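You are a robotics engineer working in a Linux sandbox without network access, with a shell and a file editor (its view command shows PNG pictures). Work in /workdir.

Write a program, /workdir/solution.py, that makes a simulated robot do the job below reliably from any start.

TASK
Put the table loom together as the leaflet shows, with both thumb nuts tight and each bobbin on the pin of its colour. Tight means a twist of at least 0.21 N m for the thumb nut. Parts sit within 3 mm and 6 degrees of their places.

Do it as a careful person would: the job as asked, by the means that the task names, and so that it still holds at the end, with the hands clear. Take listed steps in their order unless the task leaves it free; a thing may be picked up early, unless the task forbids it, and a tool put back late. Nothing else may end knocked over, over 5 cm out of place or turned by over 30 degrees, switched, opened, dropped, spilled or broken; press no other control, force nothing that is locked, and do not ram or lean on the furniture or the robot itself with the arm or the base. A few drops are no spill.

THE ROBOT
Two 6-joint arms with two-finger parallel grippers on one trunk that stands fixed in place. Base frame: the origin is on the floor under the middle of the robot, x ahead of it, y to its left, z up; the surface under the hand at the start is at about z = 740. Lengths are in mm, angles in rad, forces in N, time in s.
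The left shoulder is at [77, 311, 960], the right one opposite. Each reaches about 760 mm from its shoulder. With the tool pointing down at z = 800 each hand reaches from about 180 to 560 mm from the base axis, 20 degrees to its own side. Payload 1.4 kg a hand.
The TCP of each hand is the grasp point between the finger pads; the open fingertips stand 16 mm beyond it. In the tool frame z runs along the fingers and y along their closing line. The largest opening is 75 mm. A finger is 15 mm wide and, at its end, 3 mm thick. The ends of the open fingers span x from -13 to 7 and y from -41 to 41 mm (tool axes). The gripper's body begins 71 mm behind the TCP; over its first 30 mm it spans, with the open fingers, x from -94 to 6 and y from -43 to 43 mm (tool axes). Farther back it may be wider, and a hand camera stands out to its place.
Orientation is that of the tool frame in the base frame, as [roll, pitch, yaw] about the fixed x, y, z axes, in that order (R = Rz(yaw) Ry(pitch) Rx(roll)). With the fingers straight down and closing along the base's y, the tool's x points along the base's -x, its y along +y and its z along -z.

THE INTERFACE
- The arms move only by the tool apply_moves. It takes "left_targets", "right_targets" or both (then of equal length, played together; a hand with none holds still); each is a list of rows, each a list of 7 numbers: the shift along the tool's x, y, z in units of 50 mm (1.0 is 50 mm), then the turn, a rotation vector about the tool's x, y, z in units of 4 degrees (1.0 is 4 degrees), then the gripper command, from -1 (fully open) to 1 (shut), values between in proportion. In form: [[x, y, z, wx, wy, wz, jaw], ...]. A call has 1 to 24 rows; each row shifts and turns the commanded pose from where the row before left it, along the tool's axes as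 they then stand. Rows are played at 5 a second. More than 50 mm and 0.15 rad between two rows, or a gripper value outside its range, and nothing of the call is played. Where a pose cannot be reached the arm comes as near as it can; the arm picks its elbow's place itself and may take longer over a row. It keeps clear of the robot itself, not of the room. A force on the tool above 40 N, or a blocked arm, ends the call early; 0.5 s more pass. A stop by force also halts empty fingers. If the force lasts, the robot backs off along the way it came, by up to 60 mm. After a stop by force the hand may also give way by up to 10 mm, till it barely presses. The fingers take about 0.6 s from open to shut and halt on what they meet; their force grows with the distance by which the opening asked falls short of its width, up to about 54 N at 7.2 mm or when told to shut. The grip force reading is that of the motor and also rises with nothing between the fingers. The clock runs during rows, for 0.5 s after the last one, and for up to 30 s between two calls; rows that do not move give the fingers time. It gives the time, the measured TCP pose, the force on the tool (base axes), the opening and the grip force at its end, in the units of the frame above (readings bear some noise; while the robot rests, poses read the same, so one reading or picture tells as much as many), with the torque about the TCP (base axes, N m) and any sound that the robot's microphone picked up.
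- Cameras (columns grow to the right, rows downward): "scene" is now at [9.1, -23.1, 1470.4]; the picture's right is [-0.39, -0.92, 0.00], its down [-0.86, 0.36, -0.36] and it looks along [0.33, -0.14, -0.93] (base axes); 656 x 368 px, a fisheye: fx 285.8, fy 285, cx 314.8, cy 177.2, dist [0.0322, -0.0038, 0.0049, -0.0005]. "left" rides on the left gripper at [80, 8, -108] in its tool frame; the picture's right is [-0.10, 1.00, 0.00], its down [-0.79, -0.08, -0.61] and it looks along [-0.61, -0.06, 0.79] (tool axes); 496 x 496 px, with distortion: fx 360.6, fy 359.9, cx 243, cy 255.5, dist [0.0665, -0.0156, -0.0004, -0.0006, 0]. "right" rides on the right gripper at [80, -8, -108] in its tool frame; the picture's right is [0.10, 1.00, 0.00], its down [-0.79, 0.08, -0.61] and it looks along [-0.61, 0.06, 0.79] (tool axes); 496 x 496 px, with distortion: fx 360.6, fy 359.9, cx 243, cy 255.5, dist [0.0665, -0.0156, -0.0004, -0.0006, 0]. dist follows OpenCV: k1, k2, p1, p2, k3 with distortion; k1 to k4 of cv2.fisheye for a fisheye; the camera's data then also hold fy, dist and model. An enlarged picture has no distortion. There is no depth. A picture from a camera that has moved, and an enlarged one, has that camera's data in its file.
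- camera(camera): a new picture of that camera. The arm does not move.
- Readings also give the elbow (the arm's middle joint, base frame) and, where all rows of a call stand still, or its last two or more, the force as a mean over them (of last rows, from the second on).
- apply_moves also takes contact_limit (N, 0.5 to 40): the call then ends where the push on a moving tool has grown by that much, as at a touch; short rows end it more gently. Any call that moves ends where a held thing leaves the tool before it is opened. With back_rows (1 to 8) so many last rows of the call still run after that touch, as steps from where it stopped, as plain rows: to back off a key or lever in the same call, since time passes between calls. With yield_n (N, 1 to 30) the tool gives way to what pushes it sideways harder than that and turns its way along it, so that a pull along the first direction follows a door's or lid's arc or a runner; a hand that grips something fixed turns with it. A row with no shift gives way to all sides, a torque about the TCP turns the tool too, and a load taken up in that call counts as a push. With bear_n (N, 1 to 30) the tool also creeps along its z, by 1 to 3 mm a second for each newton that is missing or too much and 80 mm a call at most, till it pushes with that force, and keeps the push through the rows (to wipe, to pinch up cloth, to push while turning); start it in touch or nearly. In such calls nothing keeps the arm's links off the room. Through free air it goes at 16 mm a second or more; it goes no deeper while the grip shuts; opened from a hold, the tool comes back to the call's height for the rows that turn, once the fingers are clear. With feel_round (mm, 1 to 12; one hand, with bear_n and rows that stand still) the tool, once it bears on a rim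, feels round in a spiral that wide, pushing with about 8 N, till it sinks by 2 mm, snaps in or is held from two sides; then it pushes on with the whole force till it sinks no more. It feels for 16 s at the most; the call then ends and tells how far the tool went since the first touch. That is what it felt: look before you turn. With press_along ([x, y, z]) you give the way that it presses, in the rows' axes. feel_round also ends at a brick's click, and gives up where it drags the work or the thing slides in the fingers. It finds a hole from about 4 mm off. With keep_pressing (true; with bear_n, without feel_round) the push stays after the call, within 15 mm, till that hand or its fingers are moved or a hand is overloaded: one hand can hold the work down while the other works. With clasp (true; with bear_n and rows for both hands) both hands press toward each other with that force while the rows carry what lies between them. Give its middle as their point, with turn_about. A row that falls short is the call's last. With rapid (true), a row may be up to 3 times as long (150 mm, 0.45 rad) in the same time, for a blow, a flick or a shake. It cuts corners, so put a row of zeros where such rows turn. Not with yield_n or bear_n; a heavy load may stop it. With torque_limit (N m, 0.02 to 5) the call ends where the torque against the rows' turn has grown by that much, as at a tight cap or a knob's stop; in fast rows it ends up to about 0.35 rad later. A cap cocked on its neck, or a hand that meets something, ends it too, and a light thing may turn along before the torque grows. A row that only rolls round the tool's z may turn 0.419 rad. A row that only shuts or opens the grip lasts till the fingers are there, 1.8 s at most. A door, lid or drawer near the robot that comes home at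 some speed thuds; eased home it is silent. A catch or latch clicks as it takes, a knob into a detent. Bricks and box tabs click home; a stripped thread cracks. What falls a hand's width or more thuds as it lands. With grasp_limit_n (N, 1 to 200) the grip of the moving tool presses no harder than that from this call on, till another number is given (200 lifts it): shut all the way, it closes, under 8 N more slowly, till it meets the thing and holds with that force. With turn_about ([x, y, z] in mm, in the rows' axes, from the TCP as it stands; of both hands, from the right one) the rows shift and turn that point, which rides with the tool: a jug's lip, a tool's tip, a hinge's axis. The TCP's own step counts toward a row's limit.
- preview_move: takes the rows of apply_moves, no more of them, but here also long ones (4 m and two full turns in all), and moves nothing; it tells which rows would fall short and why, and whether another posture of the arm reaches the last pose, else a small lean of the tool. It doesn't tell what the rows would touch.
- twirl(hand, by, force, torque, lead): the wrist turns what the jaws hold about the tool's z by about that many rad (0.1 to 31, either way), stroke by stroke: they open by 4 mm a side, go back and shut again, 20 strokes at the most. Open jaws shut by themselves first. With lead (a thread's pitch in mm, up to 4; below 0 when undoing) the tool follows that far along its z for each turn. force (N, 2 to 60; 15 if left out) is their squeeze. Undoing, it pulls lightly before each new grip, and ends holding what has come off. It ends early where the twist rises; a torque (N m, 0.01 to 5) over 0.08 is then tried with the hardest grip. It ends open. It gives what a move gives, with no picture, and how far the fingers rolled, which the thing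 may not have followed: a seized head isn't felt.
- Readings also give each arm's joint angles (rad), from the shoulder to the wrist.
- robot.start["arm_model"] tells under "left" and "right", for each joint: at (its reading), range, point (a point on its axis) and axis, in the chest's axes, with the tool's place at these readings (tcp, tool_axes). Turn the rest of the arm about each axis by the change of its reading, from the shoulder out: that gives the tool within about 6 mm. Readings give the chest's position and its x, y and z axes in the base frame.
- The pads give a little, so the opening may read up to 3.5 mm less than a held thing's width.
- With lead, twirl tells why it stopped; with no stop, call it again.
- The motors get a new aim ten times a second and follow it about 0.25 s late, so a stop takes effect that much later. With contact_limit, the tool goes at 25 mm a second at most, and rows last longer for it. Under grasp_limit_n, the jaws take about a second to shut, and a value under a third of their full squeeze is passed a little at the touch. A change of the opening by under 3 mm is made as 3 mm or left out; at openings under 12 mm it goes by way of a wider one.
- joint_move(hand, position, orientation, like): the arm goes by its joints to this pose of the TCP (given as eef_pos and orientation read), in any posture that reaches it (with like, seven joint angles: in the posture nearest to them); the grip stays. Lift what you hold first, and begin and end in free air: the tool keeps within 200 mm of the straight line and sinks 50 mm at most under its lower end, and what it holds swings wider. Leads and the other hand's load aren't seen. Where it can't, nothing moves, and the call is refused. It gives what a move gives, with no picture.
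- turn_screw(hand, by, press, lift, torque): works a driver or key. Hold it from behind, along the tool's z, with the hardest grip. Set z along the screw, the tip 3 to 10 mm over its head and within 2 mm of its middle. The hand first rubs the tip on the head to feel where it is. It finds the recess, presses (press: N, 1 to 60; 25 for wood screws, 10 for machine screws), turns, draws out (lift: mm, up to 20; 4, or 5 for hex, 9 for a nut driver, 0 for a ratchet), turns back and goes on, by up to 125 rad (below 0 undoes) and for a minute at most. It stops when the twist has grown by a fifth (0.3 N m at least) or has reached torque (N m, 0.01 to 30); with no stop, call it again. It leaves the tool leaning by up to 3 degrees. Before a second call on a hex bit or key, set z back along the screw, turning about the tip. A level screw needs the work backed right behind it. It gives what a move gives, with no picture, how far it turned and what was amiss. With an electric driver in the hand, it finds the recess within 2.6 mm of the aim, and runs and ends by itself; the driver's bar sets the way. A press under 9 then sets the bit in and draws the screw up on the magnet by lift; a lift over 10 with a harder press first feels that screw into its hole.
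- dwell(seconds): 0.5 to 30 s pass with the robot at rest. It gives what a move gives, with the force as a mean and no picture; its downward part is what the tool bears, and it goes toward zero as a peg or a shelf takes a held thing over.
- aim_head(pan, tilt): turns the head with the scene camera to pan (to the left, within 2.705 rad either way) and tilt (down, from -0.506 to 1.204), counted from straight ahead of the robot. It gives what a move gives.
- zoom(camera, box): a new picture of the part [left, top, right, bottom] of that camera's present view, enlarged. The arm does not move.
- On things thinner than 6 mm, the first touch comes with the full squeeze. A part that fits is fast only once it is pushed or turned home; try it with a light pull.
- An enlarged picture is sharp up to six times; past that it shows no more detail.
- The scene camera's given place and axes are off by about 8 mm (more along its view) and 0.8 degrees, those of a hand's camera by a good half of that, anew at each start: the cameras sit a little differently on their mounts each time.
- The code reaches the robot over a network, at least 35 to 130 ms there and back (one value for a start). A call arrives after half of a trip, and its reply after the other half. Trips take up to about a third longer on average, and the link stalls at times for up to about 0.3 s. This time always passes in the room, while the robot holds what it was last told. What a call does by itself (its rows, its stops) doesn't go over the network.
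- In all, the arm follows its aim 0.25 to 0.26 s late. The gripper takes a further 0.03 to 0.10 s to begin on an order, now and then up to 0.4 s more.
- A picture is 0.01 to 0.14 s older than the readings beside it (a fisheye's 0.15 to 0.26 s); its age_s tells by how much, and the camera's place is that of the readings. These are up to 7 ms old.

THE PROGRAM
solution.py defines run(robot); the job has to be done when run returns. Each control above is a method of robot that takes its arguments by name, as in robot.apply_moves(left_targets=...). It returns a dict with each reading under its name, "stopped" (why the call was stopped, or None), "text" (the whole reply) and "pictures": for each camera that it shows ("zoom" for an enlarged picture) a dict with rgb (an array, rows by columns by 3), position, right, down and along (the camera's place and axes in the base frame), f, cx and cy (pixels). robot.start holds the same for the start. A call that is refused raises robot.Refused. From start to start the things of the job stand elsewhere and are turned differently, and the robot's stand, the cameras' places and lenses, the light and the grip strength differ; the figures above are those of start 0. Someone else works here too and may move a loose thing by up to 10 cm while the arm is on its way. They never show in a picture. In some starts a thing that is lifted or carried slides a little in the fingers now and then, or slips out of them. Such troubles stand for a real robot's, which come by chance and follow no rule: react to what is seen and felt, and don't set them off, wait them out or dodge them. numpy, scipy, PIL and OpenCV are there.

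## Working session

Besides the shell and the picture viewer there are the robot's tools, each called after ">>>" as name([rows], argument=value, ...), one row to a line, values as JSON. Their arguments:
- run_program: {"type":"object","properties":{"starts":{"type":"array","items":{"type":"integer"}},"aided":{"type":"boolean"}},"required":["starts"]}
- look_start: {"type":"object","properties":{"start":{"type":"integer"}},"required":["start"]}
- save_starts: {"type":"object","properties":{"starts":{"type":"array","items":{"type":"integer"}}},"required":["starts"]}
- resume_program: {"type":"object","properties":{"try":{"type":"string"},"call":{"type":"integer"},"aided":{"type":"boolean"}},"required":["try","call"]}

Start 0 reads:
clock: 0.0
left_eef_pos: [267.2, 457.4, 961.3]
left_orientation: [3.131, 0.0, -3.138]
left_force: [0.1, 0.2, -1.3]
left_torque: [-0.02, 0.01, 0.01]
left_width: 75.0
left_finger_force: 0.1
left_joint angles: [-0.555, 0.089, 0.0, 1.806, 1.241, 1.58, -0.553]
left_elbow: [97.2, 323.0, 1222.9]
right_eef_pos: [258.3, -469.0, 983.4]
right_orientation: [-3.129, 0.002, 3.14]
right_force: [0.5, -0.5, -0.3]
right_torque: [-0.01, -0.03, 0.01]
right_width: 75.0
right_finger_force: 0.1
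right_joint angles: [-0.604, 0.082, 0.0, 1.726, 1.326, 1.58, -0.602]
right_elbow: [94.1, -323.9, 1223.0]
chest position: [0.1, -0.0, 960.0]
chest axes: [[1.0, 0.0, 0.0], [0.0, 1.0, 0.0], [0.0, 0.0, 1.0]]
head pan, tilt: [-0.396, 1.201]
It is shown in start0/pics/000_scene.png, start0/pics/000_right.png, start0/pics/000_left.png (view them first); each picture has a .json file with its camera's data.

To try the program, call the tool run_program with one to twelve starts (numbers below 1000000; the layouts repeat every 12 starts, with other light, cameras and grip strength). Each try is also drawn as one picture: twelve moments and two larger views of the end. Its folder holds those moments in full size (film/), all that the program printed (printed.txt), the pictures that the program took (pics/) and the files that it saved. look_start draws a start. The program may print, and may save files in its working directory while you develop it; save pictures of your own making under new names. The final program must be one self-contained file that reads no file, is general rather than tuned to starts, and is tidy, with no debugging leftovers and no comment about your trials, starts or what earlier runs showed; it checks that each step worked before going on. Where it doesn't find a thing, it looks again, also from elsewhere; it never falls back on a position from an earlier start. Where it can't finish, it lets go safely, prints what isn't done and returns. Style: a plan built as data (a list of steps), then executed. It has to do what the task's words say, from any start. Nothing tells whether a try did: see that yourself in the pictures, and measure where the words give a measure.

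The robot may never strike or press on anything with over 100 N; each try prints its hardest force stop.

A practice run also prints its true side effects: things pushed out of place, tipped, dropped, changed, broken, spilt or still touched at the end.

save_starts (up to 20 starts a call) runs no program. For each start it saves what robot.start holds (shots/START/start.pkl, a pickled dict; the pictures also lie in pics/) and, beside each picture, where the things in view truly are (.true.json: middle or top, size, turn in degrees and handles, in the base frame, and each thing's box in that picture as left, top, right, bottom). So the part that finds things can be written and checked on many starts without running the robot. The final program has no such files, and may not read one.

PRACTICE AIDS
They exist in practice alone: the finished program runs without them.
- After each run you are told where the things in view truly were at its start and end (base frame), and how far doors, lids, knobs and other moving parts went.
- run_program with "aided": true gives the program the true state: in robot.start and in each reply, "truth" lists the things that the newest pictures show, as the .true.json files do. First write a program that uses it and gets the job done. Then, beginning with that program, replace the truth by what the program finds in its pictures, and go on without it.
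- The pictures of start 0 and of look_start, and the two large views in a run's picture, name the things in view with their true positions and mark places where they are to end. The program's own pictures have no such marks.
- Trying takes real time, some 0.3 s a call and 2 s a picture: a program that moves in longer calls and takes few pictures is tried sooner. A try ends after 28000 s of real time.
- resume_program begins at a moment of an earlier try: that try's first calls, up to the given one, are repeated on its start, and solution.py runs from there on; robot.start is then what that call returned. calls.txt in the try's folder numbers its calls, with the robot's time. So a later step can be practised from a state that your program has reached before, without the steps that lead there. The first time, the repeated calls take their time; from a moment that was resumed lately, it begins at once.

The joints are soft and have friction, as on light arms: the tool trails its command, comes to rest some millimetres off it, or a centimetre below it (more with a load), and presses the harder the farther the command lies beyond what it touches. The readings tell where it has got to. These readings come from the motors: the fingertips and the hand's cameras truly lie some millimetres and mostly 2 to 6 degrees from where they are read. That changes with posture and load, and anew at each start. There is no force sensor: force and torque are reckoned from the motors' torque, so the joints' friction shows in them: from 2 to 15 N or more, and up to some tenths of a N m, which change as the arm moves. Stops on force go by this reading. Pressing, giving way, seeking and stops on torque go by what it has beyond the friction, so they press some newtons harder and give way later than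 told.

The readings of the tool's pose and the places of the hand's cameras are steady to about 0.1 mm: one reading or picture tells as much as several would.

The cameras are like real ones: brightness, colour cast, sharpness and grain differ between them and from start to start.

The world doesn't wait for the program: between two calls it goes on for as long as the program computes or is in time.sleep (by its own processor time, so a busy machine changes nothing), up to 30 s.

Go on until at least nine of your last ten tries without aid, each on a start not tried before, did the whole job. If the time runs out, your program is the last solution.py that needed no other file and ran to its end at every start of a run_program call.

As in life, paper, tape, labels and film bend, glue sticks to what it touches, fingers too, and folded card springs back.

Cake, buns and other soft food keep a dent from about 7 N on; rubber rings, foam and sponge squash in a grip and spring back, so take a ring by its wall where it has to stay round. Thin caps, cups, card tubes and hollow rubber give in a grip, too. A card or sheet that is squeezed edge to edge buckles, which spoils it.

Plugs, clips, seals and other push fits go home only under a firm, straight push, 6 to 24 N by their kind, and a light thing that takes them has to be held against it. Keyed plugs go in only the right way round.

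```bash
cd /workdir; ls -laR . | head -50; cat start0/pics/*.json; nproc; free -g; python3 -V
```

```text
.:
total 16
drwxr-xr-x  4 agent agent 4096 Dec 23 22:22 .
drwxr-xr-x 22 root  root  4096 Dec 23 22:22 ..
drwxr-xr-x  2 agent agent 4096 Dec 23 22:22 pics
drwxr-xr-x  3 agent agent 4096 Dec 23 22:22 start0

./pics:
total 8
drwxr-xr-x 2 agent agent 4096 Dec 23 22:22 .
drwxr-xr-x 4 agent agent 4096 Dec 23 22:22 ..

./start0:
total 12
drwxr-xr-x 3 agent agent 4096 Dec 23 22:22 .
drwxr-xr-x 4 agent agent 4096 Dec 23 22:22 ..
drwxr-xr-x 2 agent agent 4096 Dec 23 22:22 pics

./start0/pics:
total 1044
drwxr-xr-x 2 agent agent   4096 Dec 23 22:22 .
drwxr-xr-x 3 agent agent   4096 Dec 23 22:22 ..
-rw-r--r-- 1 agent agent    277 Jan  1  1970 000_left.json
-rw-r--r-- 1 agent agent 360680 Jan  1  1970 000_left.png
-rw-r--r-- 1 agent agent    275 Jan  1  1970 000_right.json
-rw-r--r-- 1 agent agent 271074 Jan  1  1970 000_right.png
-rw-r--r-- 1 agent agent    271 Jan  1  1970 000_scene.json
-rw-r--r-- 1 agent agent 408141 Jan  1  1970 000_scene.png
{"position": [187.5, 463.6, 1069.0], "right": [0.0935, 0.9956, 0.0111], "down": [0.7864, -0.0807, 0.6125], "along": [0.6106, -0.0485, -0.7904], "f": 360.6, "cx": 243.0, "cy": 255.5, "fy": 359.9, "dist": [0.0665, -0.0156, -0.0004, -0.0006, 0], "model": "radial", "age_s": 0.025}{"position": [178.5, -475.5, 1090.7], "right": [-0.096, 0.9953, -0.011], "down": [0.786, 0.0826, 0.6126], "along": [0.6107, 0.0501, -0.7903], "f": 360.6, "cx": 243.0, "cy": 255.5, "fy": 359.9, "dist": [0.0665, -0.0156, -0.0004, -0.0006, 0], "model": "radial", "age_s": 0.027}{"position": [9.1, -23.1, 1470.4], "right": [-0.3867, -0.9222, 0.0], "down": [-0.8595, 0.3604, -0.3624], "along": [0.3342, -0.1401, -0.932], "f": 285.8, "cx": 314.8, "cy": 177.2, "fy": 285.0, "dist":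 [0.0322, -0.0038, 0.0049, -0.0005], "model": "fisheye", "age_s": 0.199}2
               total        used        free      shared  buff/cache   available
Mem:               3           0           3           0           0           3
Swap:              0           0           0
Python 3.13.15
```

View /workdir/start0/pics/000_scene.png

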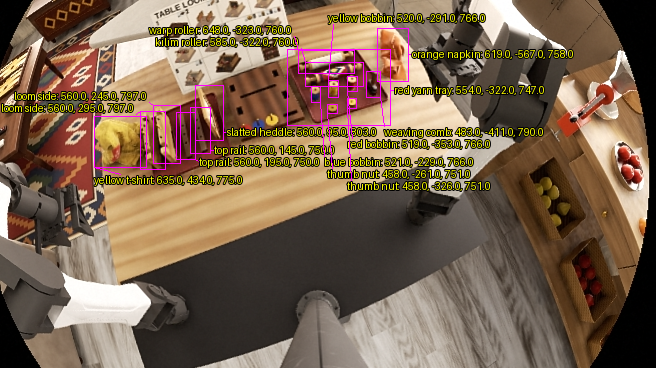

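View /workdir/start0/pics/000_right.png

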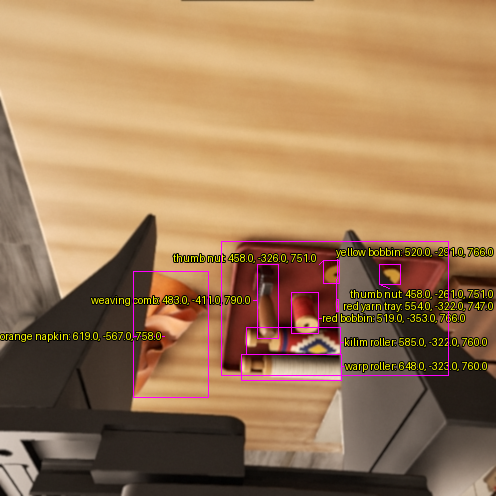

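View /workdir/start0/pics/000_left.png

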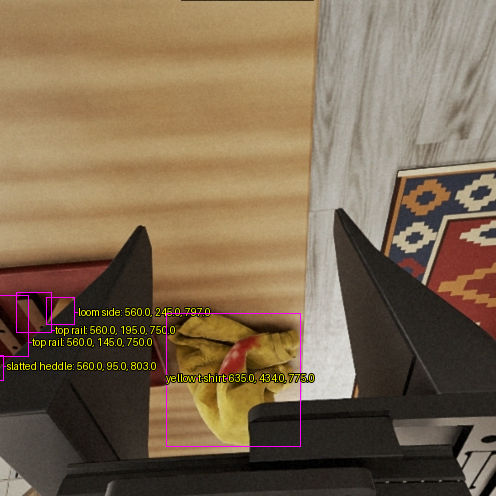

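>>> save_starts(starts=[0,1,2,3,4,5,6,7,8,9,10,11])

```text
shots/0: start.pkl, pics/000_scene.true.json, pics/000_right.true.json, pics/000_left.true.json
shots/1: start.pkl, pics/000_scene.true.json, pics/000_right.true.json, pics/000_left.true.json
shots/2: start.pkl, pics/000_scene.true.json, pics/000_right.true.json, pics/000_left.true.json
shots/3: start.pkl, pics/000_scene.true.json, pics/000_right.true.json, pics/000_left.true.json
shots/4: start.pkl, pics/000_scene.true.json, pics/000_right.true.json, pics/000_left.true.json
shots/5: start.pkl, pics/000_scene.true.json, pics/000_right.true.json, pics/000_left.true.json
shots/6: start.pkl, pics/000_scene.true.json, pics/000_right.true.json, pics/000_left.true.json
shots/7: start.pkl, pics/000_scene.true.json, pics/000_right.true.json, pics/000_left.true.json
shots/8: start.pkl, pics/000_scene.true.json, pics/000_right.true.json, pics/000_left.true.json
shots/9: start.pkl, pics/000_scene.true.json, pics/000_right.true.json, pics/000_left.true.json
shots/10: start.pkl, pics/000_scene.true.json, pics/000_right.true.json, pics/000_left.true.json
shots/11: start.pkl, pics/000_scene.true.json, pics/000_right.true.json, pics/000_left.true.json
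```

>>> look_start(start=1)

```text
clock: 0.0
left_eef_pos: [267.6, 453.9, 1012.4]
left_orientation: [3.128, 0.001, -3.14]
left_force: [-0.6, 0.1, 0.0]
left_torque: [0.0, 0.0, 0.02]
left_width: 75.0
left_finger_force: 0.0
left_joint angles: [-0.543, 0.084, 0.0, 1.609, 1.438, 1.583, -0.541]
left_elbow: [96.2, 322.0, 1222.8]
right_eef_pos: [254.0, -469.0, 960.7]
right_orientation: [-3.133, -0.008, 3.142]
right_force: [0.2, 0.5, -0.2]
right_torque: [-0.02, 0.01, 0.03]
right_width: 75.0
right_finger_force: 0.1
right_joint angles: [-0.611, 0.08, 0.0, 1.82, 1.243, 1.583, -0.611]
right_elbow: [93.9, -322.9, 1223.0]
chest position: [0.1, 0.0, 959.9]
chest axes: [[1.0, 0.0, 0.0], [0.0, 1.0, 0.0], [0.0, 0.0, 1.0]]
head pan, tilt: [-0.236, 0.599]
pictures: runs/002_start1/pics/000_scene.png, runs/002_start1/pics/000_right.png, runs/002_start1/pics/000_left.png
```

```bash
cd /workdir; ls -R shots/0 runs; cat shots/0/pics/000_scene.true.json; python3 -c "
import pickle
d=pickle.load(open('shots/0/start.pkl','rb'))
for k,v in d.items():
    if k=='pictures':
        for c,p in v.items(): print(c,{a:(b if a!='rgb' else b.shape) for a,b in p.items()})
    else: print(k,repr(v))
"; pip list 2>/dev/null
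```

```text
runs:
002_start1

runs/002_start1:
pics

runs/002_start1/pics:
000_left.json
000_left.png
000_right.json
000_right.png
000_scene.json
000_scene.png

shots/0:
pics
start.pkl

shots/0/pics:
000_left.json
000_left.png
000_left.true.json
000_right.json
000_right.png
000_right.true.json
000_scene.json
000_scene.png
000_scene.true.json
{"time_s": 0.0, "things": [{"name": "loom side", "centre": [560.0, 295.0, 797.0], "size": [16.0, 170.0, 106.0], "yaw": -90.0, "tilt": 0, "foot_top_z": [744.0, 850.0], "box": [140, 111, 165, 169]}, {"name": "top rail", "centre": [560.0, 195.0, 750.0], "size": [18.0, 170.0, 12.0], "yaw": -90.0, "tilt": 0, "foot_top_z": [744.0, 756.0], "box": [176, 112, 195, 159]}, {"name": "loom side", "centre": [560.0, 245.0, 797.0], "size": [16.0, 170.0, 106.0], "yaw": -90.0, "tilt": 0, "foot_top_z": [744.0, 850.0], "box": [153, 105, 180, 163]}, {"name": "top rail", "centre": [560.0, 145.0, 750.0], "size": [18.0, 170.0, 12.0], "yaw": -90.0, "tilt": 0, "foot_top_z": [744.0, 756.0], "box": [190, 107, 210, 153]}, {"name": "kilim roller", "centre": [585.0, -322.0, 760.0], "size": [198.0, 32.0, 32.0], "yaw": -91.0, "tilt": 4, "foot_top_z": [743.0, 777.0], "box": [305, 62, 363, 86]}, {"name": "warp roller", "centre": [648.0, -323.0, 760.0], "size": [198.0, 32.0, 32.0], "yaw": -91.0, "tilt": 4, "foot_top_z": [743.0, 777.0], "box": [298, 50, 354, 73]}, {"name": "slatted heddle", "centre": [560.0, 95.0, 803.0], "size": [120.0, 10.0, 118.0], "yaw": 0.0, "tilt": 0, "foot_top_z": [744.0, 862.0], "box": [195, 85, 223, 140]}, {"name": "weaving comb", "centre": [483.0, -411.0, 790.0], "size": [44.0, 20.0, 92.0], "yaw": -1.0, "tilt": 0, "foot_top_z": [744.0, 836.0], "box": [366, 71, 380, 97]}, {"name": "red bobbin", "centre": [519.0, -353.0, 766.0], "size": [28.0,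 28.0, 45.0], "yaw": -91.0, "tilt": 0, "foot_top_z": [744.0, 789.0], "box": [347, 76, 357, 91]}, {"name": "blue bobbin", "centre": [521.0, -229.0, 766.0], "size": [28.0, 28.0, 45.0], "yaw": -91.0, "tilt": 0, "foot_top_z": [744.0, 789.0], "box": [311, 86, 320, 102]}, {"name": "yellow bobbin", "centre": [520.0, -291.0, 766.0], "size": [28.0, 28.0, 45.0], "yaw": -91.0, "tilt": 0, "foot_top_z": [744.0, 789.0], "box": [328, 80, 338, 97]}, {"name": "thumb nut", "centre": [458.0, -261.0, 751.0], "size": [29.0, 29.0, 15.0], "yaw": 89.0, "tilt": 0, "foot_top_z": [744.0, 759.0], "box": [327, 104, 337, 113]}, {"name": "thumb nut", "centre": [458.0, -326.0, 751.0], "size": [29.0, 29.0, 15.0], "yaw": 89.0, "tilt": 0, "foot_top_z": [744.0, 759.0], "box": [347, 98, 356, 108]}, {"name": "red yarn tray", "centre": [554.0, -322.0, 747.0], "size": [260.0, 250.0, 14.0], "yaw": -91.0, "tilt": 0, "foot_top_z": [740.0, 754.0], "box": [287, 49, 390, 125]}, {"name": "yellow t-shirt", "centre": [635.0, 434.0, 775.0], "corners": [[531.0, 385.0, 749.0], [694.0, 355.0, 747.0], [720.0, 508.0, 746.0], [586.0, 516.0, 741.0]], "top_z": 857.0, "own_corners": [[656.0, 344.0, 754.0], [669.0, 429.0, 742.0], [707.0, 504.0, 741.0], [545.0, 395.0, 744.0]], "lies_open": 0.22, "neck": [594.0, 520.0, 744.0], "box": [94, 116, 146, 167]}, {"name": "orange napkin", "centre": [619.0, -567.0, 758.0], "corners": [[483.0, -553.0, 741.0], [699.0, -625.0, 755.0], [725.0, -591.0, 766.0], [545.0, -479.0, 747.0]], "top_z": 791.0, "own_corners": [[627.0, -548.0, 741.0], [721.0, -593.0, 741.0], [531.0, -557.0, 780.0], [483.0, -553.0, 741.0]], "lies_open": 0.22, "box": [377, 28, 408, 81]}]}stopped None
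text 'clock: 0.0\nleft_eef_pos: [267.2, 457.4, 961.3]\nleft_orientation: [3.131, 0.0, -3.138]\nleft_force: [0.1, 0.2, -1.3]\nleft_torque: [-0.02, 0.01, 0.01]\nleft_width: 75.0\nleft_finger_force: 0.1\nleft_joint angles: [-0.555, 0.089, 0.0, 1.806, 1.241, 1.58, -0.553]\nleft_elbow: [97.2, 323.0, 1222.9]\nright_eef_pos: [258.3, -469.0, 983.4]\nright_orientation: [-3.129, 0.002, 3.14]\nright_force: [0.5, -0.5, -0.3]\nright_torque: [-0.01, -0.03, 0.01]\nright_width: 75.0\nright_finger_force: 0.1\nright_joint angles: [-0.604, 0.082, 0.0, 1.726, 1.326, 1.58, -0.602]\nright_elbow: [94.1, -323.9, 1223.0]\nchest position: [0.1, -0.0, 960.0]\nchest axes: [[1.0, 0.0, 0.0], [0.0, 1.0, 0.0], [0.0, 0.0, 1.0]]\nhead pan, tilt: [-0.396, 1.201]'
clock 0.0
left_eef_pos [267.2, 457.4, 961.3]
left_orientation [3.131, 0.0, -3.138]
left_force [0.1, 0.2, -1.3]
left_torque [-0.02, 0.01, 0.01]
left_width 75.0
left_finger_force 0.1
left_joint angles [-0.555, 0.089, 0.0, 1.806, 1.241, 1.58, -0.553]
left_elbow [97.2, 323.0, 1222.9]
right_eef_pos [258.3, -469.0, 983.4]
right_orientation [-3.129, 0.002, 3.14]
right_force [0.5, -0.5, -0.3]
right_torque [-0.01, -0.03, 0.01]
right_width 75.0
right_finger_force 0.1
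right_joint angles [-0.604, 0.082, 0.0, 1.726, 1.326, 1.58, -0.602]
right_elbow [94.1, -323.9, 1223.0]
chest position [0.1, -0.0, 960.0]
chest axes [[1.0, 0.0, 0.0], [0.0, 1.0, 0.0], [0.0, 0.0, 1.0]]
head pan, tilt [-0.396, 1.201]
scene {'position': array([   9.1,  -23.1, 1470.4]), 'right': array([-0.3867, -0.9222,  0.    ]), 'down': array([-0.8595,  0.3604, -0.3624]), 'along': array([ 0.3342, -0.1401, -0.932 ]), 'f': 285.8, 'cx': 314.8, 'cy': 177.2, 'fy': 285.0, 'dist': array([ 0.0322, -0.0038,  0.0049, -0.0005]), 'model': 'fisheye', 'age_s': 0.199, 'rgb': (368, 656, 3)}
right {'position': array([ 178.5, -475.5, 1090.7]), 'right': array([-0.096 ,  0.9953, -0.011 ]), 'down': array([0.786 , 0.0826, 0.6126]), 'along': array([ 0.6107,  0.0501, -0.7903]), 'f': 360.6, 'cx': 243.0, 'cy': 255.5, 'fy': 359.9, 'dist': array([ 0.0665, -0.0156, -0.0004, -0.0006,  0.    ]), 'model': 'radial', 'age_s': 0.027, 'rgb': (496, 496, 3)}
left {'position': array([ 187.5,  463.6, 1069. ]), 'right': array([0.0935, 0.9956, 0.0111]), 'down': array([ 0.7864, -0.0807,  0.6125]), 'along': array([ 0.6106, -0.0485, -0.7904]), 'f': 360.6, 'cx': 243.0, 'cy': 255.5, 'fy': 359.9, 'dist': array([ 0.0665, -0.0156, -0.0004, -0.0006,  0.    ]), 'model': 'radial', 'age_s': 0.025, 'rgb': (496, 496, 3)}
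arm_model {'left': {'at': [-0.55571, 0.08971, 0.0, 1.80589, 1.24023, 1.57882, -0.55257], 'range': [[-2.58309, 3.01942], [-1.53589, 2.05949], [0.0, 0.0], [0.03491, 3.05433], [-1.53589, 1.53589], [0.03491, 3.10669], [-2.05949, 2.05949]], 'point': [[60.0, 300.0, -40.9], [77.0, 310.5, 0.0], [77.0, 310.5, 0.0], [97.1, 323.0, 262.9], [310.6, 455.6, 241.6], [344.5, 476.7, 167.9], [311.0, 456.2, 132.3]], 'axis': [[0.0, 0.0, -1.0], [-0.5275, 0.8495, 0.0], [0.0, 0.0, 0.0], [-0.5275, 0.8495, 0.0], [-0.5275, 0.8495, 0.0], [0.8495, 0.5275, 0.0059], [-0.0008, -0.0099, 1.0]], 'slides': [False, False, False, False, False, False, False], 'tcp': [267.1, 457.3, 1.3], 'tool_axes': [[-1.0, -0.0032, -0.0008], [-0.0032, 0.9999, 0.0099], [0.0008, 0.0099, -1.0]]}, 'right': {'at': [-0.60371, 0.08186, 0.0, 1.72613, 1.32593, 1.58005, -0.60161], 'range': [[-2.58309, 3.01942], [-1.53589, 2.05949], [0.0, 0.0], [0.03491, 3.05433], [-1.53589, 1.53589], [0.03491, 3.10669], [-2.05949, 2.05949]], 'point': [[60.0, -300.0, -40.9], [76.5, -311.3, 0.0], [76.5, -311.3, 0.0], [94.2, -323.6, 263.1], [301.9, -466.8, 263.9], [334.9, -489.6, 190.2], [302.4, -467.6, 154.6]], 'axis': [[0.0, 0.0, 1.0], [0.5677, 0.8232, 0.0], [0.0, 0.0, 0.0], [0.5677, 0.8232, 0.0], [0.5677, 0.8232, 0.0], [-0.8232, 0.5677, -0.0077], [0.0011, -0.012, -0.9999]], 'slides': [False, False, False, False, False, False, False], 'tcp': [258.5, -469.0, 23.5], 'tool_axes': [[-1.0, 0.0022, -0.0011], [0.0022, 0.9999, -0.012], [0.0011, -0.012, -0.9999]]}}
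```

View /workdir/runs/002_start1/pics/000_scene.png

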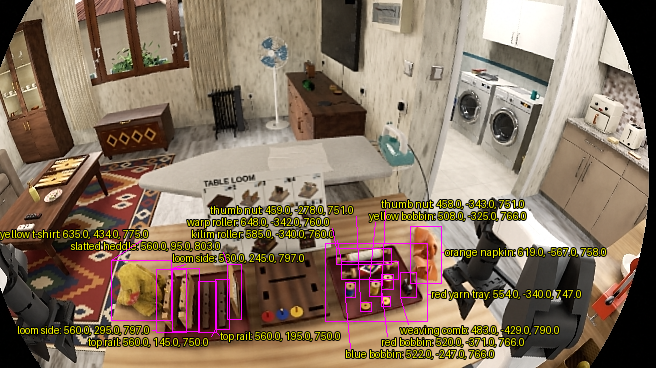

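```bash
cd /workdir; cat > solution.py <<'E'
import numpy as np
from PIL import Image
def proj(p, P):
    d = np.array(P) - p['position']
    x, y, z = d @ p['right'], d @ p['down'], d @ p['along']
    r = np.hypot(x, y); th = np.arctan2(r, z); k = p['dist']
    td = th * (1 + k[0]*th**2 + k[1]*th**4 + k[2]*th**6 + k[3]*th**8)
    return p['cx'] + p['f']*td*x/r, p['cy'] + p['fy']*td*y/r
def run(robot):
    r = robot.aim_head(pan=0.0, tilt=0.8)
    print(r['text'])
    r = robot.camera(camera='scene')
    print(r['text'])
    p = r['pictures']['scene']
    for n, P, w in [('leaf', (850, 0, 850), 80), ('leaf1', (850, 80, 900), 35), ('leaf2', (850, -80, 900), 35), ('leaf3', (820, 80, 800), 35), ('leaf4', (820, -80, 800), 35), ('rack', (560, 200, 780), 55), ('base', (560, -70, 760), 55), ('tray', (554, -322, 760), 55)]:
        u, v = proj(p, P)
        z = robot.zoom(camera='scene', box=[int(u-w), int(v-w), int(u+w), int(v+w)])
        print(n, z['text'], {a: (b if a != 'rgb' else b.shape) for a, b in z['pictures']['zoom'].items()})
E
python3 - <<'E'
import json,glob
for s in range(12):
    d={}
    for f in glob.glob(f'shots/{s}/pics/*.true.json'):
        for t in json.load(open(f))['things']:
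            d[(t['name'],tuple(t['centre']))]=t
    print(s)
    for k in sorted(d): print('   ',k,d[k].get('yaw'))
E
```

```text
0
    ('blue bobbin', (521.0, -229.0, 766.0)) -91.0
    ('kilim roller', (585.0, -322.0, 760.0)) -91.0
    ('loom side', (560.0, 245.0, 797.0)) -90.0
    ('loom side', (560.0, 295.0, 797.0)) -90.0
    ('orange napkin', (619.0, -567.0, 758.0)) None
    ('red bobbin', (519.0, -353.0, 766.0)) -91.0
    ('red yarn tray', (554.0, -322.0, 747.0)) -91.0
    ('slatted heddle', (560.0, 95.0, 803.0)) 0.0
    ('thumb nut', (458.0, -326.0, 751.0)) 89.0
    ('thumb nut', (458.0, -261.0, 751.0)) 89.0
    ('top rail', (560.0, 145.0, 750.0)) -90.0
    ('top rail', (560.0, 195.0, 750.0)) -90.0
    ('warp roller', (648.0, -323.0, 760.0)) -91.0
    ('weaving comb', (483.0, -411.0, 790.0)) -1.0
    ('yellow bobbin', (520.0, -291.0, 766.0)) -91.0
    ('yellow t-shirt', (635.0, 434.0, 775.0)) None
1
    ('blue bobbin', (522.0, -247.0, 766.0)) -91.0
    ('kilim roller', (585.0, -340.0, 760.0)) -91.0
    ('loom side', (560.0, 245.0, 797.0)) -90.0
    ('loom side', (560.0, 295.0, 797.0)) -90.0
    ('orange napkin', (619.0, -567.0, 758.0)) None
    ('red bobbin', (520.0, -371.0, 766.0)) -91.0
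    ('red yarn tray', (554.0, -340.0, 747.0)) -91.0
    ('slatted heddle', (560.0, 95.0, 803.0)) 0.0
    ('thumb nut', (458.0, -343.0, 751.0)) 89.0
    ('thumb nut', (459.0, -278.0, 751.0)) 89.0
    ('top rail', (560.0, 145.0, 750.0)) -90.0
    ('top rail', (560.0, 195.0, 750.0)) -90.0
    ('warp roller', (648.0, -342.0, 760.0)) -91.0
    ('weaving comb', (483.0, -429.0, 790.0)) -1.0
    ('yellow bobbin', (508.0, -325.0, 766.0)) -81.0
    ('yellow t-shirt', (635.0, 434.0, 775.0)) None
2
    ('blue bobbin', (513.0, -246.0, 766.0)) -88.0
    ('kilim roller', (581.0, -336.0, 760.0)) -88.0
    ('loom side', (560.0, 245.0, 797.0)) -90.0
    ('loom side', (560.0, 295.0, 797.0)) -90.0
    ('red bobbin', (534.0, -390.0, 766.0)) 97.0
    ('red yarn tray', (550.0, -337.0, 747.0)) -88.0
    ('slatted heddle', (560.0, 95.0, 803.0)) 0.0
    ('thumb nut', (452.0, -280.0, 751.0)) 92.0
    ('thumb nut', (454.0, -345.0, 751.0)) 92.0
    ('top rail', (560.0, 145.0, 750.0)) -90.0
    ('top rail', (560.0, 195.0, 750.0)) -90.0
    ('warp roller', (644.0, -334.0, 760.0)) -88.0
    ('weaving comb', (482.0, -429.0, 790.0)) 2.0
    ('yellow bobbin', (524.0, -327.0, 766.0)) 145.0
    ('yellow t-shirt', (635.0, 434.0, 775.0)) None
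3
    ('blue bobbin', (526.0, -143.0, 766.0)) -90.0
    ('kilim roller', (591.0, -235.0, 760.0)) -90.0
    ('loom side', (560.0, 345.0, 797.0)) -90.0
    ('loom side', (560.0, 395.0, 797.0)) -90.0
    ('orange napkin', (619.0, -467.0, 758.0)) None
    ('red bobbin', (526.0, -267.0, 766.0)) -90.0
    ('red frame tray', (560.0, 295.0, 747.0)) -90.0
    ('red yarn tray', (560.0, -235.0, 747.0)) -90.0
    ('slatted heddle', (560.0, 195.0, 803.0)) 0.0
    ('thumb nut', (464.0, -240.0, 751.0)) 90.0
    ('thumb nut', (464.0, -175.0, 751.0)) 90.0
    ('top rail', (560.0, 245.0, 750.0)) -90.0
    ('top rail', (560.0, 295.0, 750.0)) -90.0
    ('warp roller', (654.0, -235.0, 760.0)) -90.0
    ('weaving comb', (490.0, -325.0, 790.0)) 0.0
    ('yellow bobbin', (541.0, -200.0, 766.0)) 30.0
4
    ('blue bobbin', (523.0, -289.0, 766.0)) -90.0
    ('kilim roller', (587.0, -381.0, 760.0)) -90.0
    ('loom side', (560.0, 195.0, 797.0)) -90.0
    ('loom side', (560.0, 245.0, 797.0)) -90.0
    ('red bobbin', (540.0, -395.0, 766.0)) -179.0
    ('red yarn tray', (556.0, -381.0, 747.0)) -90.0
    ('slatted heddle', (560.0, 45.0, 803.0)) 0.0
    ('thumb nut', (460.0, -386.0, 751.0)) 90.0
    ('thumb nut', (461.0, -321.0, 751.0)) 90.0
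    ('top rail', (560.0, 95.0, 750.0)) -90.0
    ('top rail', (560.0, 145.0, 750.0)) -90.0
    ('warp roller', (650.0, -381.0, 760.0)) -90.0
    ('weaving comb', (486.0, -471.0, 790.0)) 0.0
    ('yellow bobbin', (522.0, -351.0, 766.0)) -90.0
    ('yellow t-shirt', (635.0, 384.0, 775.0)) None
5
    ('blue bobbin', (515.0, -287.0, 766.0)) -87.0
    ('kilim roller', (584.0, -376.0, 760.0)) -87.0
    ('loom side', (549.0, 237.0, 797.0)) -86.0
    ('loom side', (552.0, 188.0, 797.0)) -86.0
    ('orange napkin', (619.0, -617.0, 758.0)) None
    ('red bobbin', (521.0, -411.0, 766.0)) -87.0
    ('red yarn tray', (553.0, -378.0, 747.0)) -87.0
    ('slatted heddle', (561.0, 38.0, 803.0)) 4.0
    ('thumb nut', (454.0, -322.0, 751.0)) 93.0
    ('thumb nut', (457.0, -387.0, 751.0)) 93.0
    ('top rail', (555.0, 138.0, 750.0)) -86.0
    ('top rail', (558.0, 88.0, 750.0)) -86.0
    ('warp roller', (647.0, -373.0, 760.0)) -87.0
    ('weaving comb', (487.0, -471.0, 790.0)) 3.0
    ('yellow bobbin', (518.0, -349.0, 766.0)) -87.0
    ('yellow t-shirt', (635.0, 384.0, 775.0)) None
6
    ('blue bobbin', (517.0, -143.0, 766.0)) -91.0
    ('kilim roller', (580.0, -236.0, 760.0)) -91.0
    ('loom side', (560.0, 345.0, 797.0)) -90.0
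    ('loom side', (560.0, 395.0, 797.0)) -90.0
    ('orange napkin', (619.0, -467.0, 758.0)) None
    ('red bobbin', (515.0, -267.0, 766.0)) -91.0
    ('red yarn tray', (549.0, -235.0, 747.0)) -91.0
    ('slatted heddle', (560.0, 195.0, 803.0)) 0.0
    ('thumb nut', (453.0, -239.0, 751.0)) 89.0
    ('thumb nut', (454.0, -174.0, 751.0)) 89.0
    ('top rail', (560.0, 245.0, 750.0)) -90.0
    ('top rail', (560.0, 295.0, 750.0)) -90.0
    ('warp roller', (643.0, -237.0, 760.0)) -91.0
    ('weaving comb', (478.0, -324.0, 790.0)) -1.0
    ('yellow bobbin', (516.0, -205.0, 766.0)) -91.0
7
    ('blue bobbin', (530.0, -246.0, 766.0)) -88.0
    ('kilim roller', (598.0, -336.0, 760.0)) -88.0
    ('loom side', (560.0, 245.0, 797.0)) -90.0
    ('loom side', (560.0, 295.0, 797.0)) -90.0
    ('orange napkin', (619.0, -567.0, 758.0)) None
    ('red bobbin', (523.0, -369.0, 766.0)) -167.0
    ('red yarn tray', (567.0, -337.0, 747.0)) -88.0
    ('slatted heddle', (560.0, 95.0, 803.0)) 0.0
    ('thumb nut', (469.0, -280.0, 751.0)) 92.0
    ('thumb nut', (471.0, -345.0, 751.0)) 92.0
    ('top rail', (560.0, 145.0, 750.0)) -90.0
    ('top rail', (560.0, 195.0, 750.0)) -90.0
    ('warp roller', (661.0, -334.0, 760.0)) -88.0
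    ('weaving comb', (500.0, -429.0, 790.0)) 2.0
    ('yellow bobbin', (532.0, -308.0, 766.0)) -88.0
    ('yellow t-shirt', (635.0, 434.0, 775.0)) None
8
    ('blue bobbin', (535.0, -231.0, 766.0)) -92.0
    ('kilim roller', (596.0, -325.0, 760.0)) -92.0
    ('loom side', (560.0, 245.0, 797.0)) -90.0
    ('loom side', (560.0, 295.0, 797.0)) -90.0
    ('orange napkin', (619.0, -567.0, 758.0)) None
    ('red bobbin', (530.0, -354.0, 766.0)) -92.0
    ('red yarn tray', (566.0, -324.0, 747.0)) -92.0
    ('slatted heddle', (560.0, 95.0, 803.0)) 0.0
    ('thumb nut', (469.0, -325.0, 751.0)) 88.0
    ('thumb nut', (472.0, -260.0, 751.0)) 88.0
    ('top rail', (560.0, 145.0, 750.0)) -90.0
    ('top rail', (560.0, 195.0, 750.0)) -90.0
    ('warp roller', (659.0, -328.0, 760.0)) -92.0
    ('weaving comb', (492.0, -411.0, 790.0)) -2.0
    ('yellow bobbin', (533.0, -292.0, 766.0)) -92.0
    ('yellow t-shirt', (635.0, 434.0, 775.0)) None
9
    ('blue bobbin', (526.0, -143.0, 766.0)) -90.0
    ('kilim roller', (591.0, -235.0, 760.0)) -90.0
    ('loom side', (560.0, 345.0, 797.0)) -90.0
    ('loom side', (560.0, 395.0, 797.0)) -90.0
    ('orange napkin', (619.0, -467.0, 758.0)) None
    ('red bobbin', (526.0, -267.0, 766.0)) -90.0
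    ('red yarn tray', (560.0, -235.0, 747.0)) -90.0
    ('slatted heddle', (560.0, 195.0, 803.0)) 0.0
    ('thumb nut', (464.0, -240.0, 751.0)) 90.0
    ('thumb nut', (464.0, -175.0, 751.0)) 90.0
    ('top rail', (560.0, 245.0, 750.0)) -90.0
    ('top rail', (560.0, 295.0, 750.0)) -90.0
    ('warp roller', (654.0, -235.0, 760.0)) -90.0
    ('weaving comb', (490.0, -325.0, 790.0)) 0.0
    ('yellow bobbin', (513.0, -210.0, 766.0)) 85.0
10
    ('blue bobbin', (539.0, -197.0, 766.0)) -91.0
    ('kilim roller', (602.0, -291.0, 760.0)) -91.0
    ('loom board', (585.0, -20.0, 766.0)) -90.0
    ('loom side', (560.0, 295.0, 797.0)) -90.0
    ('loom side', (560.0, 345.0, 797.0)) -90.0
    ('red bobbin', (537.0, -321.0, 766.0)) -91.0
    ('red frame tray', (560.0, 245.0, 747.0)) -90.0
    ('red yarn tray', (571.0, -290.0, 747.0)) -91.0
    ('slatted heddle', (560.0, 145.0, 803.0)) 0.0
    ('thumb nut', (475.0, -293.0, 751.0)) 89.0
    ('thumb nut', (476.0, -228.0, 751.0)) 89.0
    ('top rail', (560.0, 195.0, 750.0)) -90.0
    ('top rail', (560.0, 245.0, 750.0)) -90.0
    ('warp roller', (665.0, -292.0, 760.0)) -91.0
    ('weaving comb', (500.0, -379.0, 790.0)) -1.0
    ('yellow bobbin', (538.0, -259.0, 766.0)) -91.0
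11
    ('blue bobbin', (536.0, -239.0, 766.0)) -90.0
    ('kilim roller', (601.0, -331.0, 760.0)) -90.0
    ('loom side', (560.0, 245.0, 797.0)) -90.0
    ('loom side', (560.0, 295.0, 797.0)) -90.0
    ('red bobbin', (536.0, -363.0, 766.0)) -90.0
    ('red frame tray', (560.0, 195.0, 747.0)) -90.0
    ('red yarn tray', (570.0, -331.0, 747.0)) -90.0
    ('slatted heddle', (560.0, 95.0, 803.0)) 0.0
    ('thumb nut', (474.0, -337.0, 751.0)) 90.0
    ('thumb nut', (474.0, -272.0, 751.0)) 90.0
    ('top rail', (560.0, 145.0, 750.0)) -90.0
    ('top rail', (560.0, 195.0, 750.0)) -90.0
    ('warp roller', (664.0, -331.0, 760.0)) -90.0
    ('weaving comb', (500.0, -422.0, 790.0)) 0.0
    ('yellow bobbin', (536.0, -301.0, 766.0)) -90.0
    ('yellow t-shirt', (635.0, 434.0, 775.0)) None
```

>>> run_program(starts=[0], aided=true)

```text
start 0: the program ran to its end; ended at 2 s after 10 calls; force stops 0; side effects: none; picture: runs/003_start0/film.png
truly, at the start (base frame, mm): loom side middle [560.0, 295.0, 797.0], turned -90.0 degrees; top rail middle [560.0, 195.0, 750.0], turned -90.0 degrees; loom side middle [560.0, 245.0, 797.0], turned -90.0 degrees; top rail middle [560.0, 145.0, 750.0], turned -90.0 degrees; kilim roller middle [585.0, -322.0, 760.0], turned -91.0 degrees; warp roller middle [648.0, -323.0, 760.0], turned -91.0 degrees; slatted heddle middle [560.0, 95.0, 803.0], turned 0.0 degrees; weaving comb middle [483.0, -411.0, 790.0], turned -1.0 degrees; red bobbin middle [519.0, -353.0, 766.0], turned -91.0 degrees; blue bobbin middle [521.0, -229.0, 766.0], turned -91.0 degrees; yellow bobbin middle [520.0, -291.0, 766.0], turned -91.0 degrees; thumb nut middle [458.0, -261.0, 751.0], turned 89.0 degrees; thumb nut middle [458.0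, -326.0, 751.0], turned 89.0 degrees; red yarn tray middle [554.0, -322.0, 747.0], turned -91.0 degrees; yellow t-shirt middle [635.0, 434.0, 775.0], its own corners (two of the hem, then the upper outer ends) [[656.0, 344.0, 754.0], [669.0, 429.0, 742.0], [707.0, 504.0, 741.0], [545.0, 395.0, 744.0]], the middle of its top edge [594.0, 520.0, 744.0], 22% lying open; orange napkin middle [619.0, -567.0, 758.0], its own corners [[627.0, -548.0, 741.0], [721.0, -593.0, 741.0], [531.0, -557.0, 780.0], [483.0, -553.0, 741.0]], 22% lying open
truly, at the end (base frame, mm): loom side middle [560.0, 295.0, 797.0], turned -90.0 degrees; top rail middle [560.0, 195.0, 750.0], turned -90.0 degrees; loom side middle [560.0, 245.0, 797.0], turned -90.0 degrees; top rail middle [560.0, 145.0, 750.0], turned -90.0 degrees; kilim roller middle [585.0, -322.0, 760.0], turned -91.0 degrees; warp roller middle [648.0, -323.0, 760.0], turned -91.0 degrees; slatted heddle middle [560.0, 95.0, 803.0], turned 0.0 degrees; weaving comb middle [483.0, -411.0, 790.0], turned -1.0 degrees; red bobbin middle [519.0, -353.0, 766.0], turned -91.0 degrees; blue bobbin middle [521.0, -229.0, 766.0], turned -91.0 degrees; yellow bobbin middle [520.0, -291.0, 766.0], turned -91.0 degrees; thumb nut middle [458.0, -261.0, 751.0], turned 89.0 degrees; thumb nut middle [458.0, -326.0, 751.0], turned 89.0 degrees; red yarn tray middle [554.0, -322.0, 747.0], turned -91.0 degrees; yellow t-shirt middle [635.0, 434.0, 775.0], its own corners (two of the hem, then the upper outer ends) [[656.0, 344.0, 754.0], [669.0, 429.0, 742.0], [707.0, 504.0, 741.0], [545.0, 395.0, 744.0]], the middle of its top edge [594.0, 520.0, 744.0], 22% lying open; orange napkin middle [619.0, -567.0, 758.0], its own corners [[627.0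, -548.0, 741.0], [721.0, -593.0, 741.0], [531.0, -557.0, 780.0], [483.0, -553.0, 741.0]], 22% lying open
.0000e-01,  1.5003e+03]), 'right': array([-0.0016, -1.    ,  0.    ]), 'down': array([-0.7175,  0.0011, -0.6966]), 'along': array([ 0.6966, -0.0011, -0.7175]), 'f': 1086.0, 'cx': 331.3, 'cy': 476.8, 'age_s': 0.196, 'rgb': (656, 656, 3)}
leaf1 8.56 times; it has an f, cx and cy of its own {'position': array([ 4.2000e+01, -1.0000e-01,  1.5003e+03]), 'right': array([-0.0016, -1.    ,  0.    ]), 'down': array([-0.7175,  0.0011, -0.6966]), 'along': array([ 0.6966, -0.0011, -0.7175]), 'f': 2447.2, 'cx': 539.9, 'cy': 737.8, 'age_s': 0.196, 'rgb': (656, 656, 3)}
leaf2 8.56 times; it has an f, cx and cy of its own {'position': array([ 4.2000e+01, -1.0000e-01,  1.5003e+03]), 'right': array([-0.0016, -1.    ,  0.    ]), 'down': array([-0.7175,  0.0011, -0.6966]), 'along': array([ 0.6966, -0.0011, -0.7175]), 'f': 2447.2, 'cx': 129.9, 'cy': 737.8, 'age_s': 0.196, 'rgb': (656, 656, 3)}
leaf3 8.56 times; it has an f, cx and cy of its own {'position': array([ 4.2000e+01, -1.0000e-01,  1.5003e+03]), 'right': array([-0.0016, -1.    ,  0.    ]), 'down': array([-0.7175,  0.0011, -0.6966]), 'along': array([ 0.6966, -0.0011, -0.7175]), 'f': 2447.2, 'cx': 527.9, 'cy': 497.3, 'age_s': 0.196, 'rgb': (656, 656, 3)}
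leaf4 8.56 times; it has an f, cx and cy of its own {'position': array([ 4.2000e+01, -1.0000e-01,  1.5003e+03]), 'right': array([-0.0016, -1.    ,  0.    ]), 'down': array([-0.7175,  0.0011, -0.6966]), 'along': array([ 0.6966, -0.0011, -0.7175]), 'f': 2447.2, 'cx': 141.4, 'cy': 496.8, 'age_s': 0.196, 'rgb': (656, 656, 3)}
rack 5.40 times; it has an f, cx and cy of its own {'position': array([ 4.2000e+01, -1.0000e-01,  1.5003e+03]), 'right': array([-0.0016, -1.    ,  0.    ]), 'down': array([-0.7175,  0.0011, -0.6966]), 'along': array([ 0.6966, -0.0011, -0.7175]), 'f': 1542.4, 'cx': 708.9, 'cy': 84.2, 'age_s': 0.196, 'rgb': (656, 656, 3)}
base 5.61 times; it has an f, cx and cy of its own {'position': array([ 4.2000e+01, -1.0000e-01,  1.5003e+03]), 'right': array([-0.0016, -1.    ,  0.    ]), 'down': array([-0.7175,  0.0011, -0.6966]), 'along': array([ 0.6966, -0.0011, -0.7175]), 'f': 1604.7, 'cx': 199.5, 'cy': 58.6, 'age_s': 0.196, 'rgb': (656, 656, 3)}
tray 4.98 times; it has an f, cx and cy of its own {'position': array([ 4.2000e+01, -1.0000e-01,  1.5003e+03]), 'right': array([-0.0016, -1.    ,  0.    ]), 'down': array([-0.7175,  0.0011, -0.6966]), 'along': array([ 0.6966, -0.0011, -0.7175]), 'f': 1422.8, 'cx': -216.9, 'cy': 70.7, 'age_s': 0.196, 'rgb': (656, 656, 3)}
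```

```bash
cd /workdir; ls -R runs/003_start0; cat runs/003_start0/calls.txt; head -c 3000 runs/003_start0/printed.txt; python3 -c "import cv2,scipy,numpy;print(cv2.__version__,scipy.__version__,numpy.__version__)"; python3 -c "import matplotlib"; python3 -c "import mujoco"; python3 -c "import torch"; which gcc g++ cc
```

```text
runs/003_start0:
calls.txt
film
film.png
pics
printed.txt
solution.py

runs/003_start0/film:
00_0s.png
01_0s.png
02_0s.png
03_1s.png
04_1s.png
05_1s.png
06_1s.png
07_1s.png
08_1s.png
09_2s.png
10_2s.png
11_2s.png

runs/003_start0/pics:
000_left.json
000_left.png
000_right.json
000_right.png
000_scene.json
000_scene.png
002_scene.json
002_scene.png
003_zoom.json
003_zoom.png
004_zoom.json
004_zoom.png
005_zoom.json
005_zoom.png
006_zoom.json
006_zoom.png
007_zoom.json
007_zoom.png
008_zoom.json
008_zoom.png
009_zoom.json
009_zoom.png
010_zoom.json
010_zoom.png
1 1.3 s aim_head
2 1.4 s camera
3 1.5 s zoom
4 1.6 s zoom
5 1.7 s zoom
6 1.8 s zoom
7 1.9 s zoom
8 2.0 s zoom
9 2.1 s zoom
10 2.2 s zoom
clock: 1.3
left_eef_pos: [267.2, 457.4, 961.3]
left_orientation: [3.131, 0.0, -3.138]
left_force: [-0.1, 0.1, 0.3]
left_torque: [0.02, 0.0, -0.01]
left_width: 75.0
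left_finger_force: 0.0
left_joint angles: [-0.555, 0.089, 0.0, 1.806, 1.241, 1.58, -0.553]
left_elbow: [97.2, 323.0, 1222.9]
right_eef_pos: [258.4, -469.0, 983.4]
right_orientation: [-3.129, 0.002, 3.14]
right_force: [0.2, 0.7, 0.8]
right_torque: [0.01, 0.04, -0.01]
right_width: 75.0
right_finger_force: 0.1
right_joint angles: [-0.604, 0.082, 0.0, 1.726, 1.326, 1.58, -0.602]
right_elbow: [94.1, -323.9, 1223.0]
chest position: [0.1, -0.0, 960.0]
chest axes: [[1.0, 0.0, 0.0], [0.0, 1.0, 0.0], [0.0, 0.0, 1.0]]
head pan, tilt: [-0.002, 0.801]
taken
leaf 3.80 times; it has an f, cx and cy of its own {'position': array([ 4.2000e+01, -1.0000e-01,  1.5003e+03]), 'right': array([-0.0016, -1.    ,  0.    ]), 'down': array([-0.7175,  0.0011, -0.6966]), 'along': array([ 0.6966, -0.0011, -0.7175]), 'f': 1086.0, 'cx': 331.3, 'cy': 476.8, 'age_s': 0.196, 'rgb': (656, 656, 3)}
leaf1 8.56 times; it has an f, cx and cy of its own {'position': array([ 4.2000e+01, -1.0000e-01,  1.5003e+03]), 'right': array([-0.0016, -1.    ,  0.    ]), 'down': array([-0.7175,  0.0011, -0.6966]), 'along': array([ 0.6966, -0.0011, -0.7175]), 'f': 2447.2, 'cx': 539.9, 'cy': 737.8, 'age_s': 0.196, 'rgb': (656, 656, 3)}
leaf2 8.56 times; it has an f, cx and cy of its own {'position': array([ 4.2000e+01, -1.0000e-01,  1.5003e+03]), 'right': array([-0.0016, -1.    ,  0.    ]), 'down': array([-0.7175,  0.0011, -0.6966]), 'along': array([ 0.6966, -0.0011, -0.7175]), 'f': 2447.2, 'cx': 129.9, 'cy': 737.8, 'age_s': 0.196, 'rgb': (656, 656, 3)}
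leaf3 8.56 times; it has an f, cx and cy of its own {'position': array([ 4.2000e+01, -1.0000e-01,  1.5003e+03]), 'right': array([-0.0016, -1.    ,  0.    ]), 'down': array([-0.7175,  0.0011, -0.6966]), 'along': array([ 0.6966, -0.0011, -0.7175]), 'f': 2447.2, 'cx': 527.9, 'cy': 497.3, 'age_s': 0.196, 'rgb': (656, 656, 3)}
leaf4 8.56 times; it has an f, cx and cy of its own {'position': array([ 4.2000e+01, -1.0000e-01,  1.5003e+03]), 'right': array([-0.0016, -1.    ,  0.    ]), 'down': array([-0.7175,  0.0011, -0.6966]), 'along': array([ 0.6966, -0.0011, -0.7175]), 'f': 2447.2, 'cx': 141.4, 'cy': 496.8, 'age_s': 0.196, 'rgb': (656, 656, 3)}
rack 5.40 times; it has an f, cx and cy of its own {'position': array([ 4.2000e+01, -1.0000e-01,  1.5003e+03]), 'right': array([-0.0016, -1.    ,  0.    ]), 'down': array([-0.7175,  0.0011, -0.6966]), 'along': array([ 0.6966, -0.0011, -0.7175]), 'f': 1542.4, 'cx': 708.9, 'cy': 84.2, 'age_s': 0.196, 'rgb': (656, 656, 3)}
base 5.61 times; it has an f, cx and cy of its own {'position': array([ 4.2000e+01, -1.0000e-01,  1.5003e+03]), 'right': array([-0.0016, -1.    ,  0.    ]), 'down': array([-0.7175,  0.0011, -0.6966]), 'along': array([ 0.6966, -0.0011, -0.7175]), 'f': 1604.7, 'cx': 199.5, 'cy': 58.6, 'age_s': 0.196, 'rgb': (656, 656, 3)}
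tray 4.98 times; it ha4.12.0 1.16.1 2.3.5Traceback (most recent call last):
  File "<string>", line 1, in <module>
    import matplotlib
ModuleNotFoundError: No module named 'matplotlib'
Traceback (most recent call last):
  File "<string>", line 1, in <module>
    import torch
ModuleNotFoundError: No module named 'torch'
which: no gcc in (/usr/local/sbin:/usr/local/bin:/usr/sbin:/usr/bin:/sbin:/bin)
which: no g++ in (/usr/local/sbin:/usr/local/bin:/usr/sbin:/usr/bin:/sbin:/bin)
which: no cc in (/usr/local/sbin:/usr/local/bin:/usr/sbin:/usr/bin:/sbin:/bin)
```

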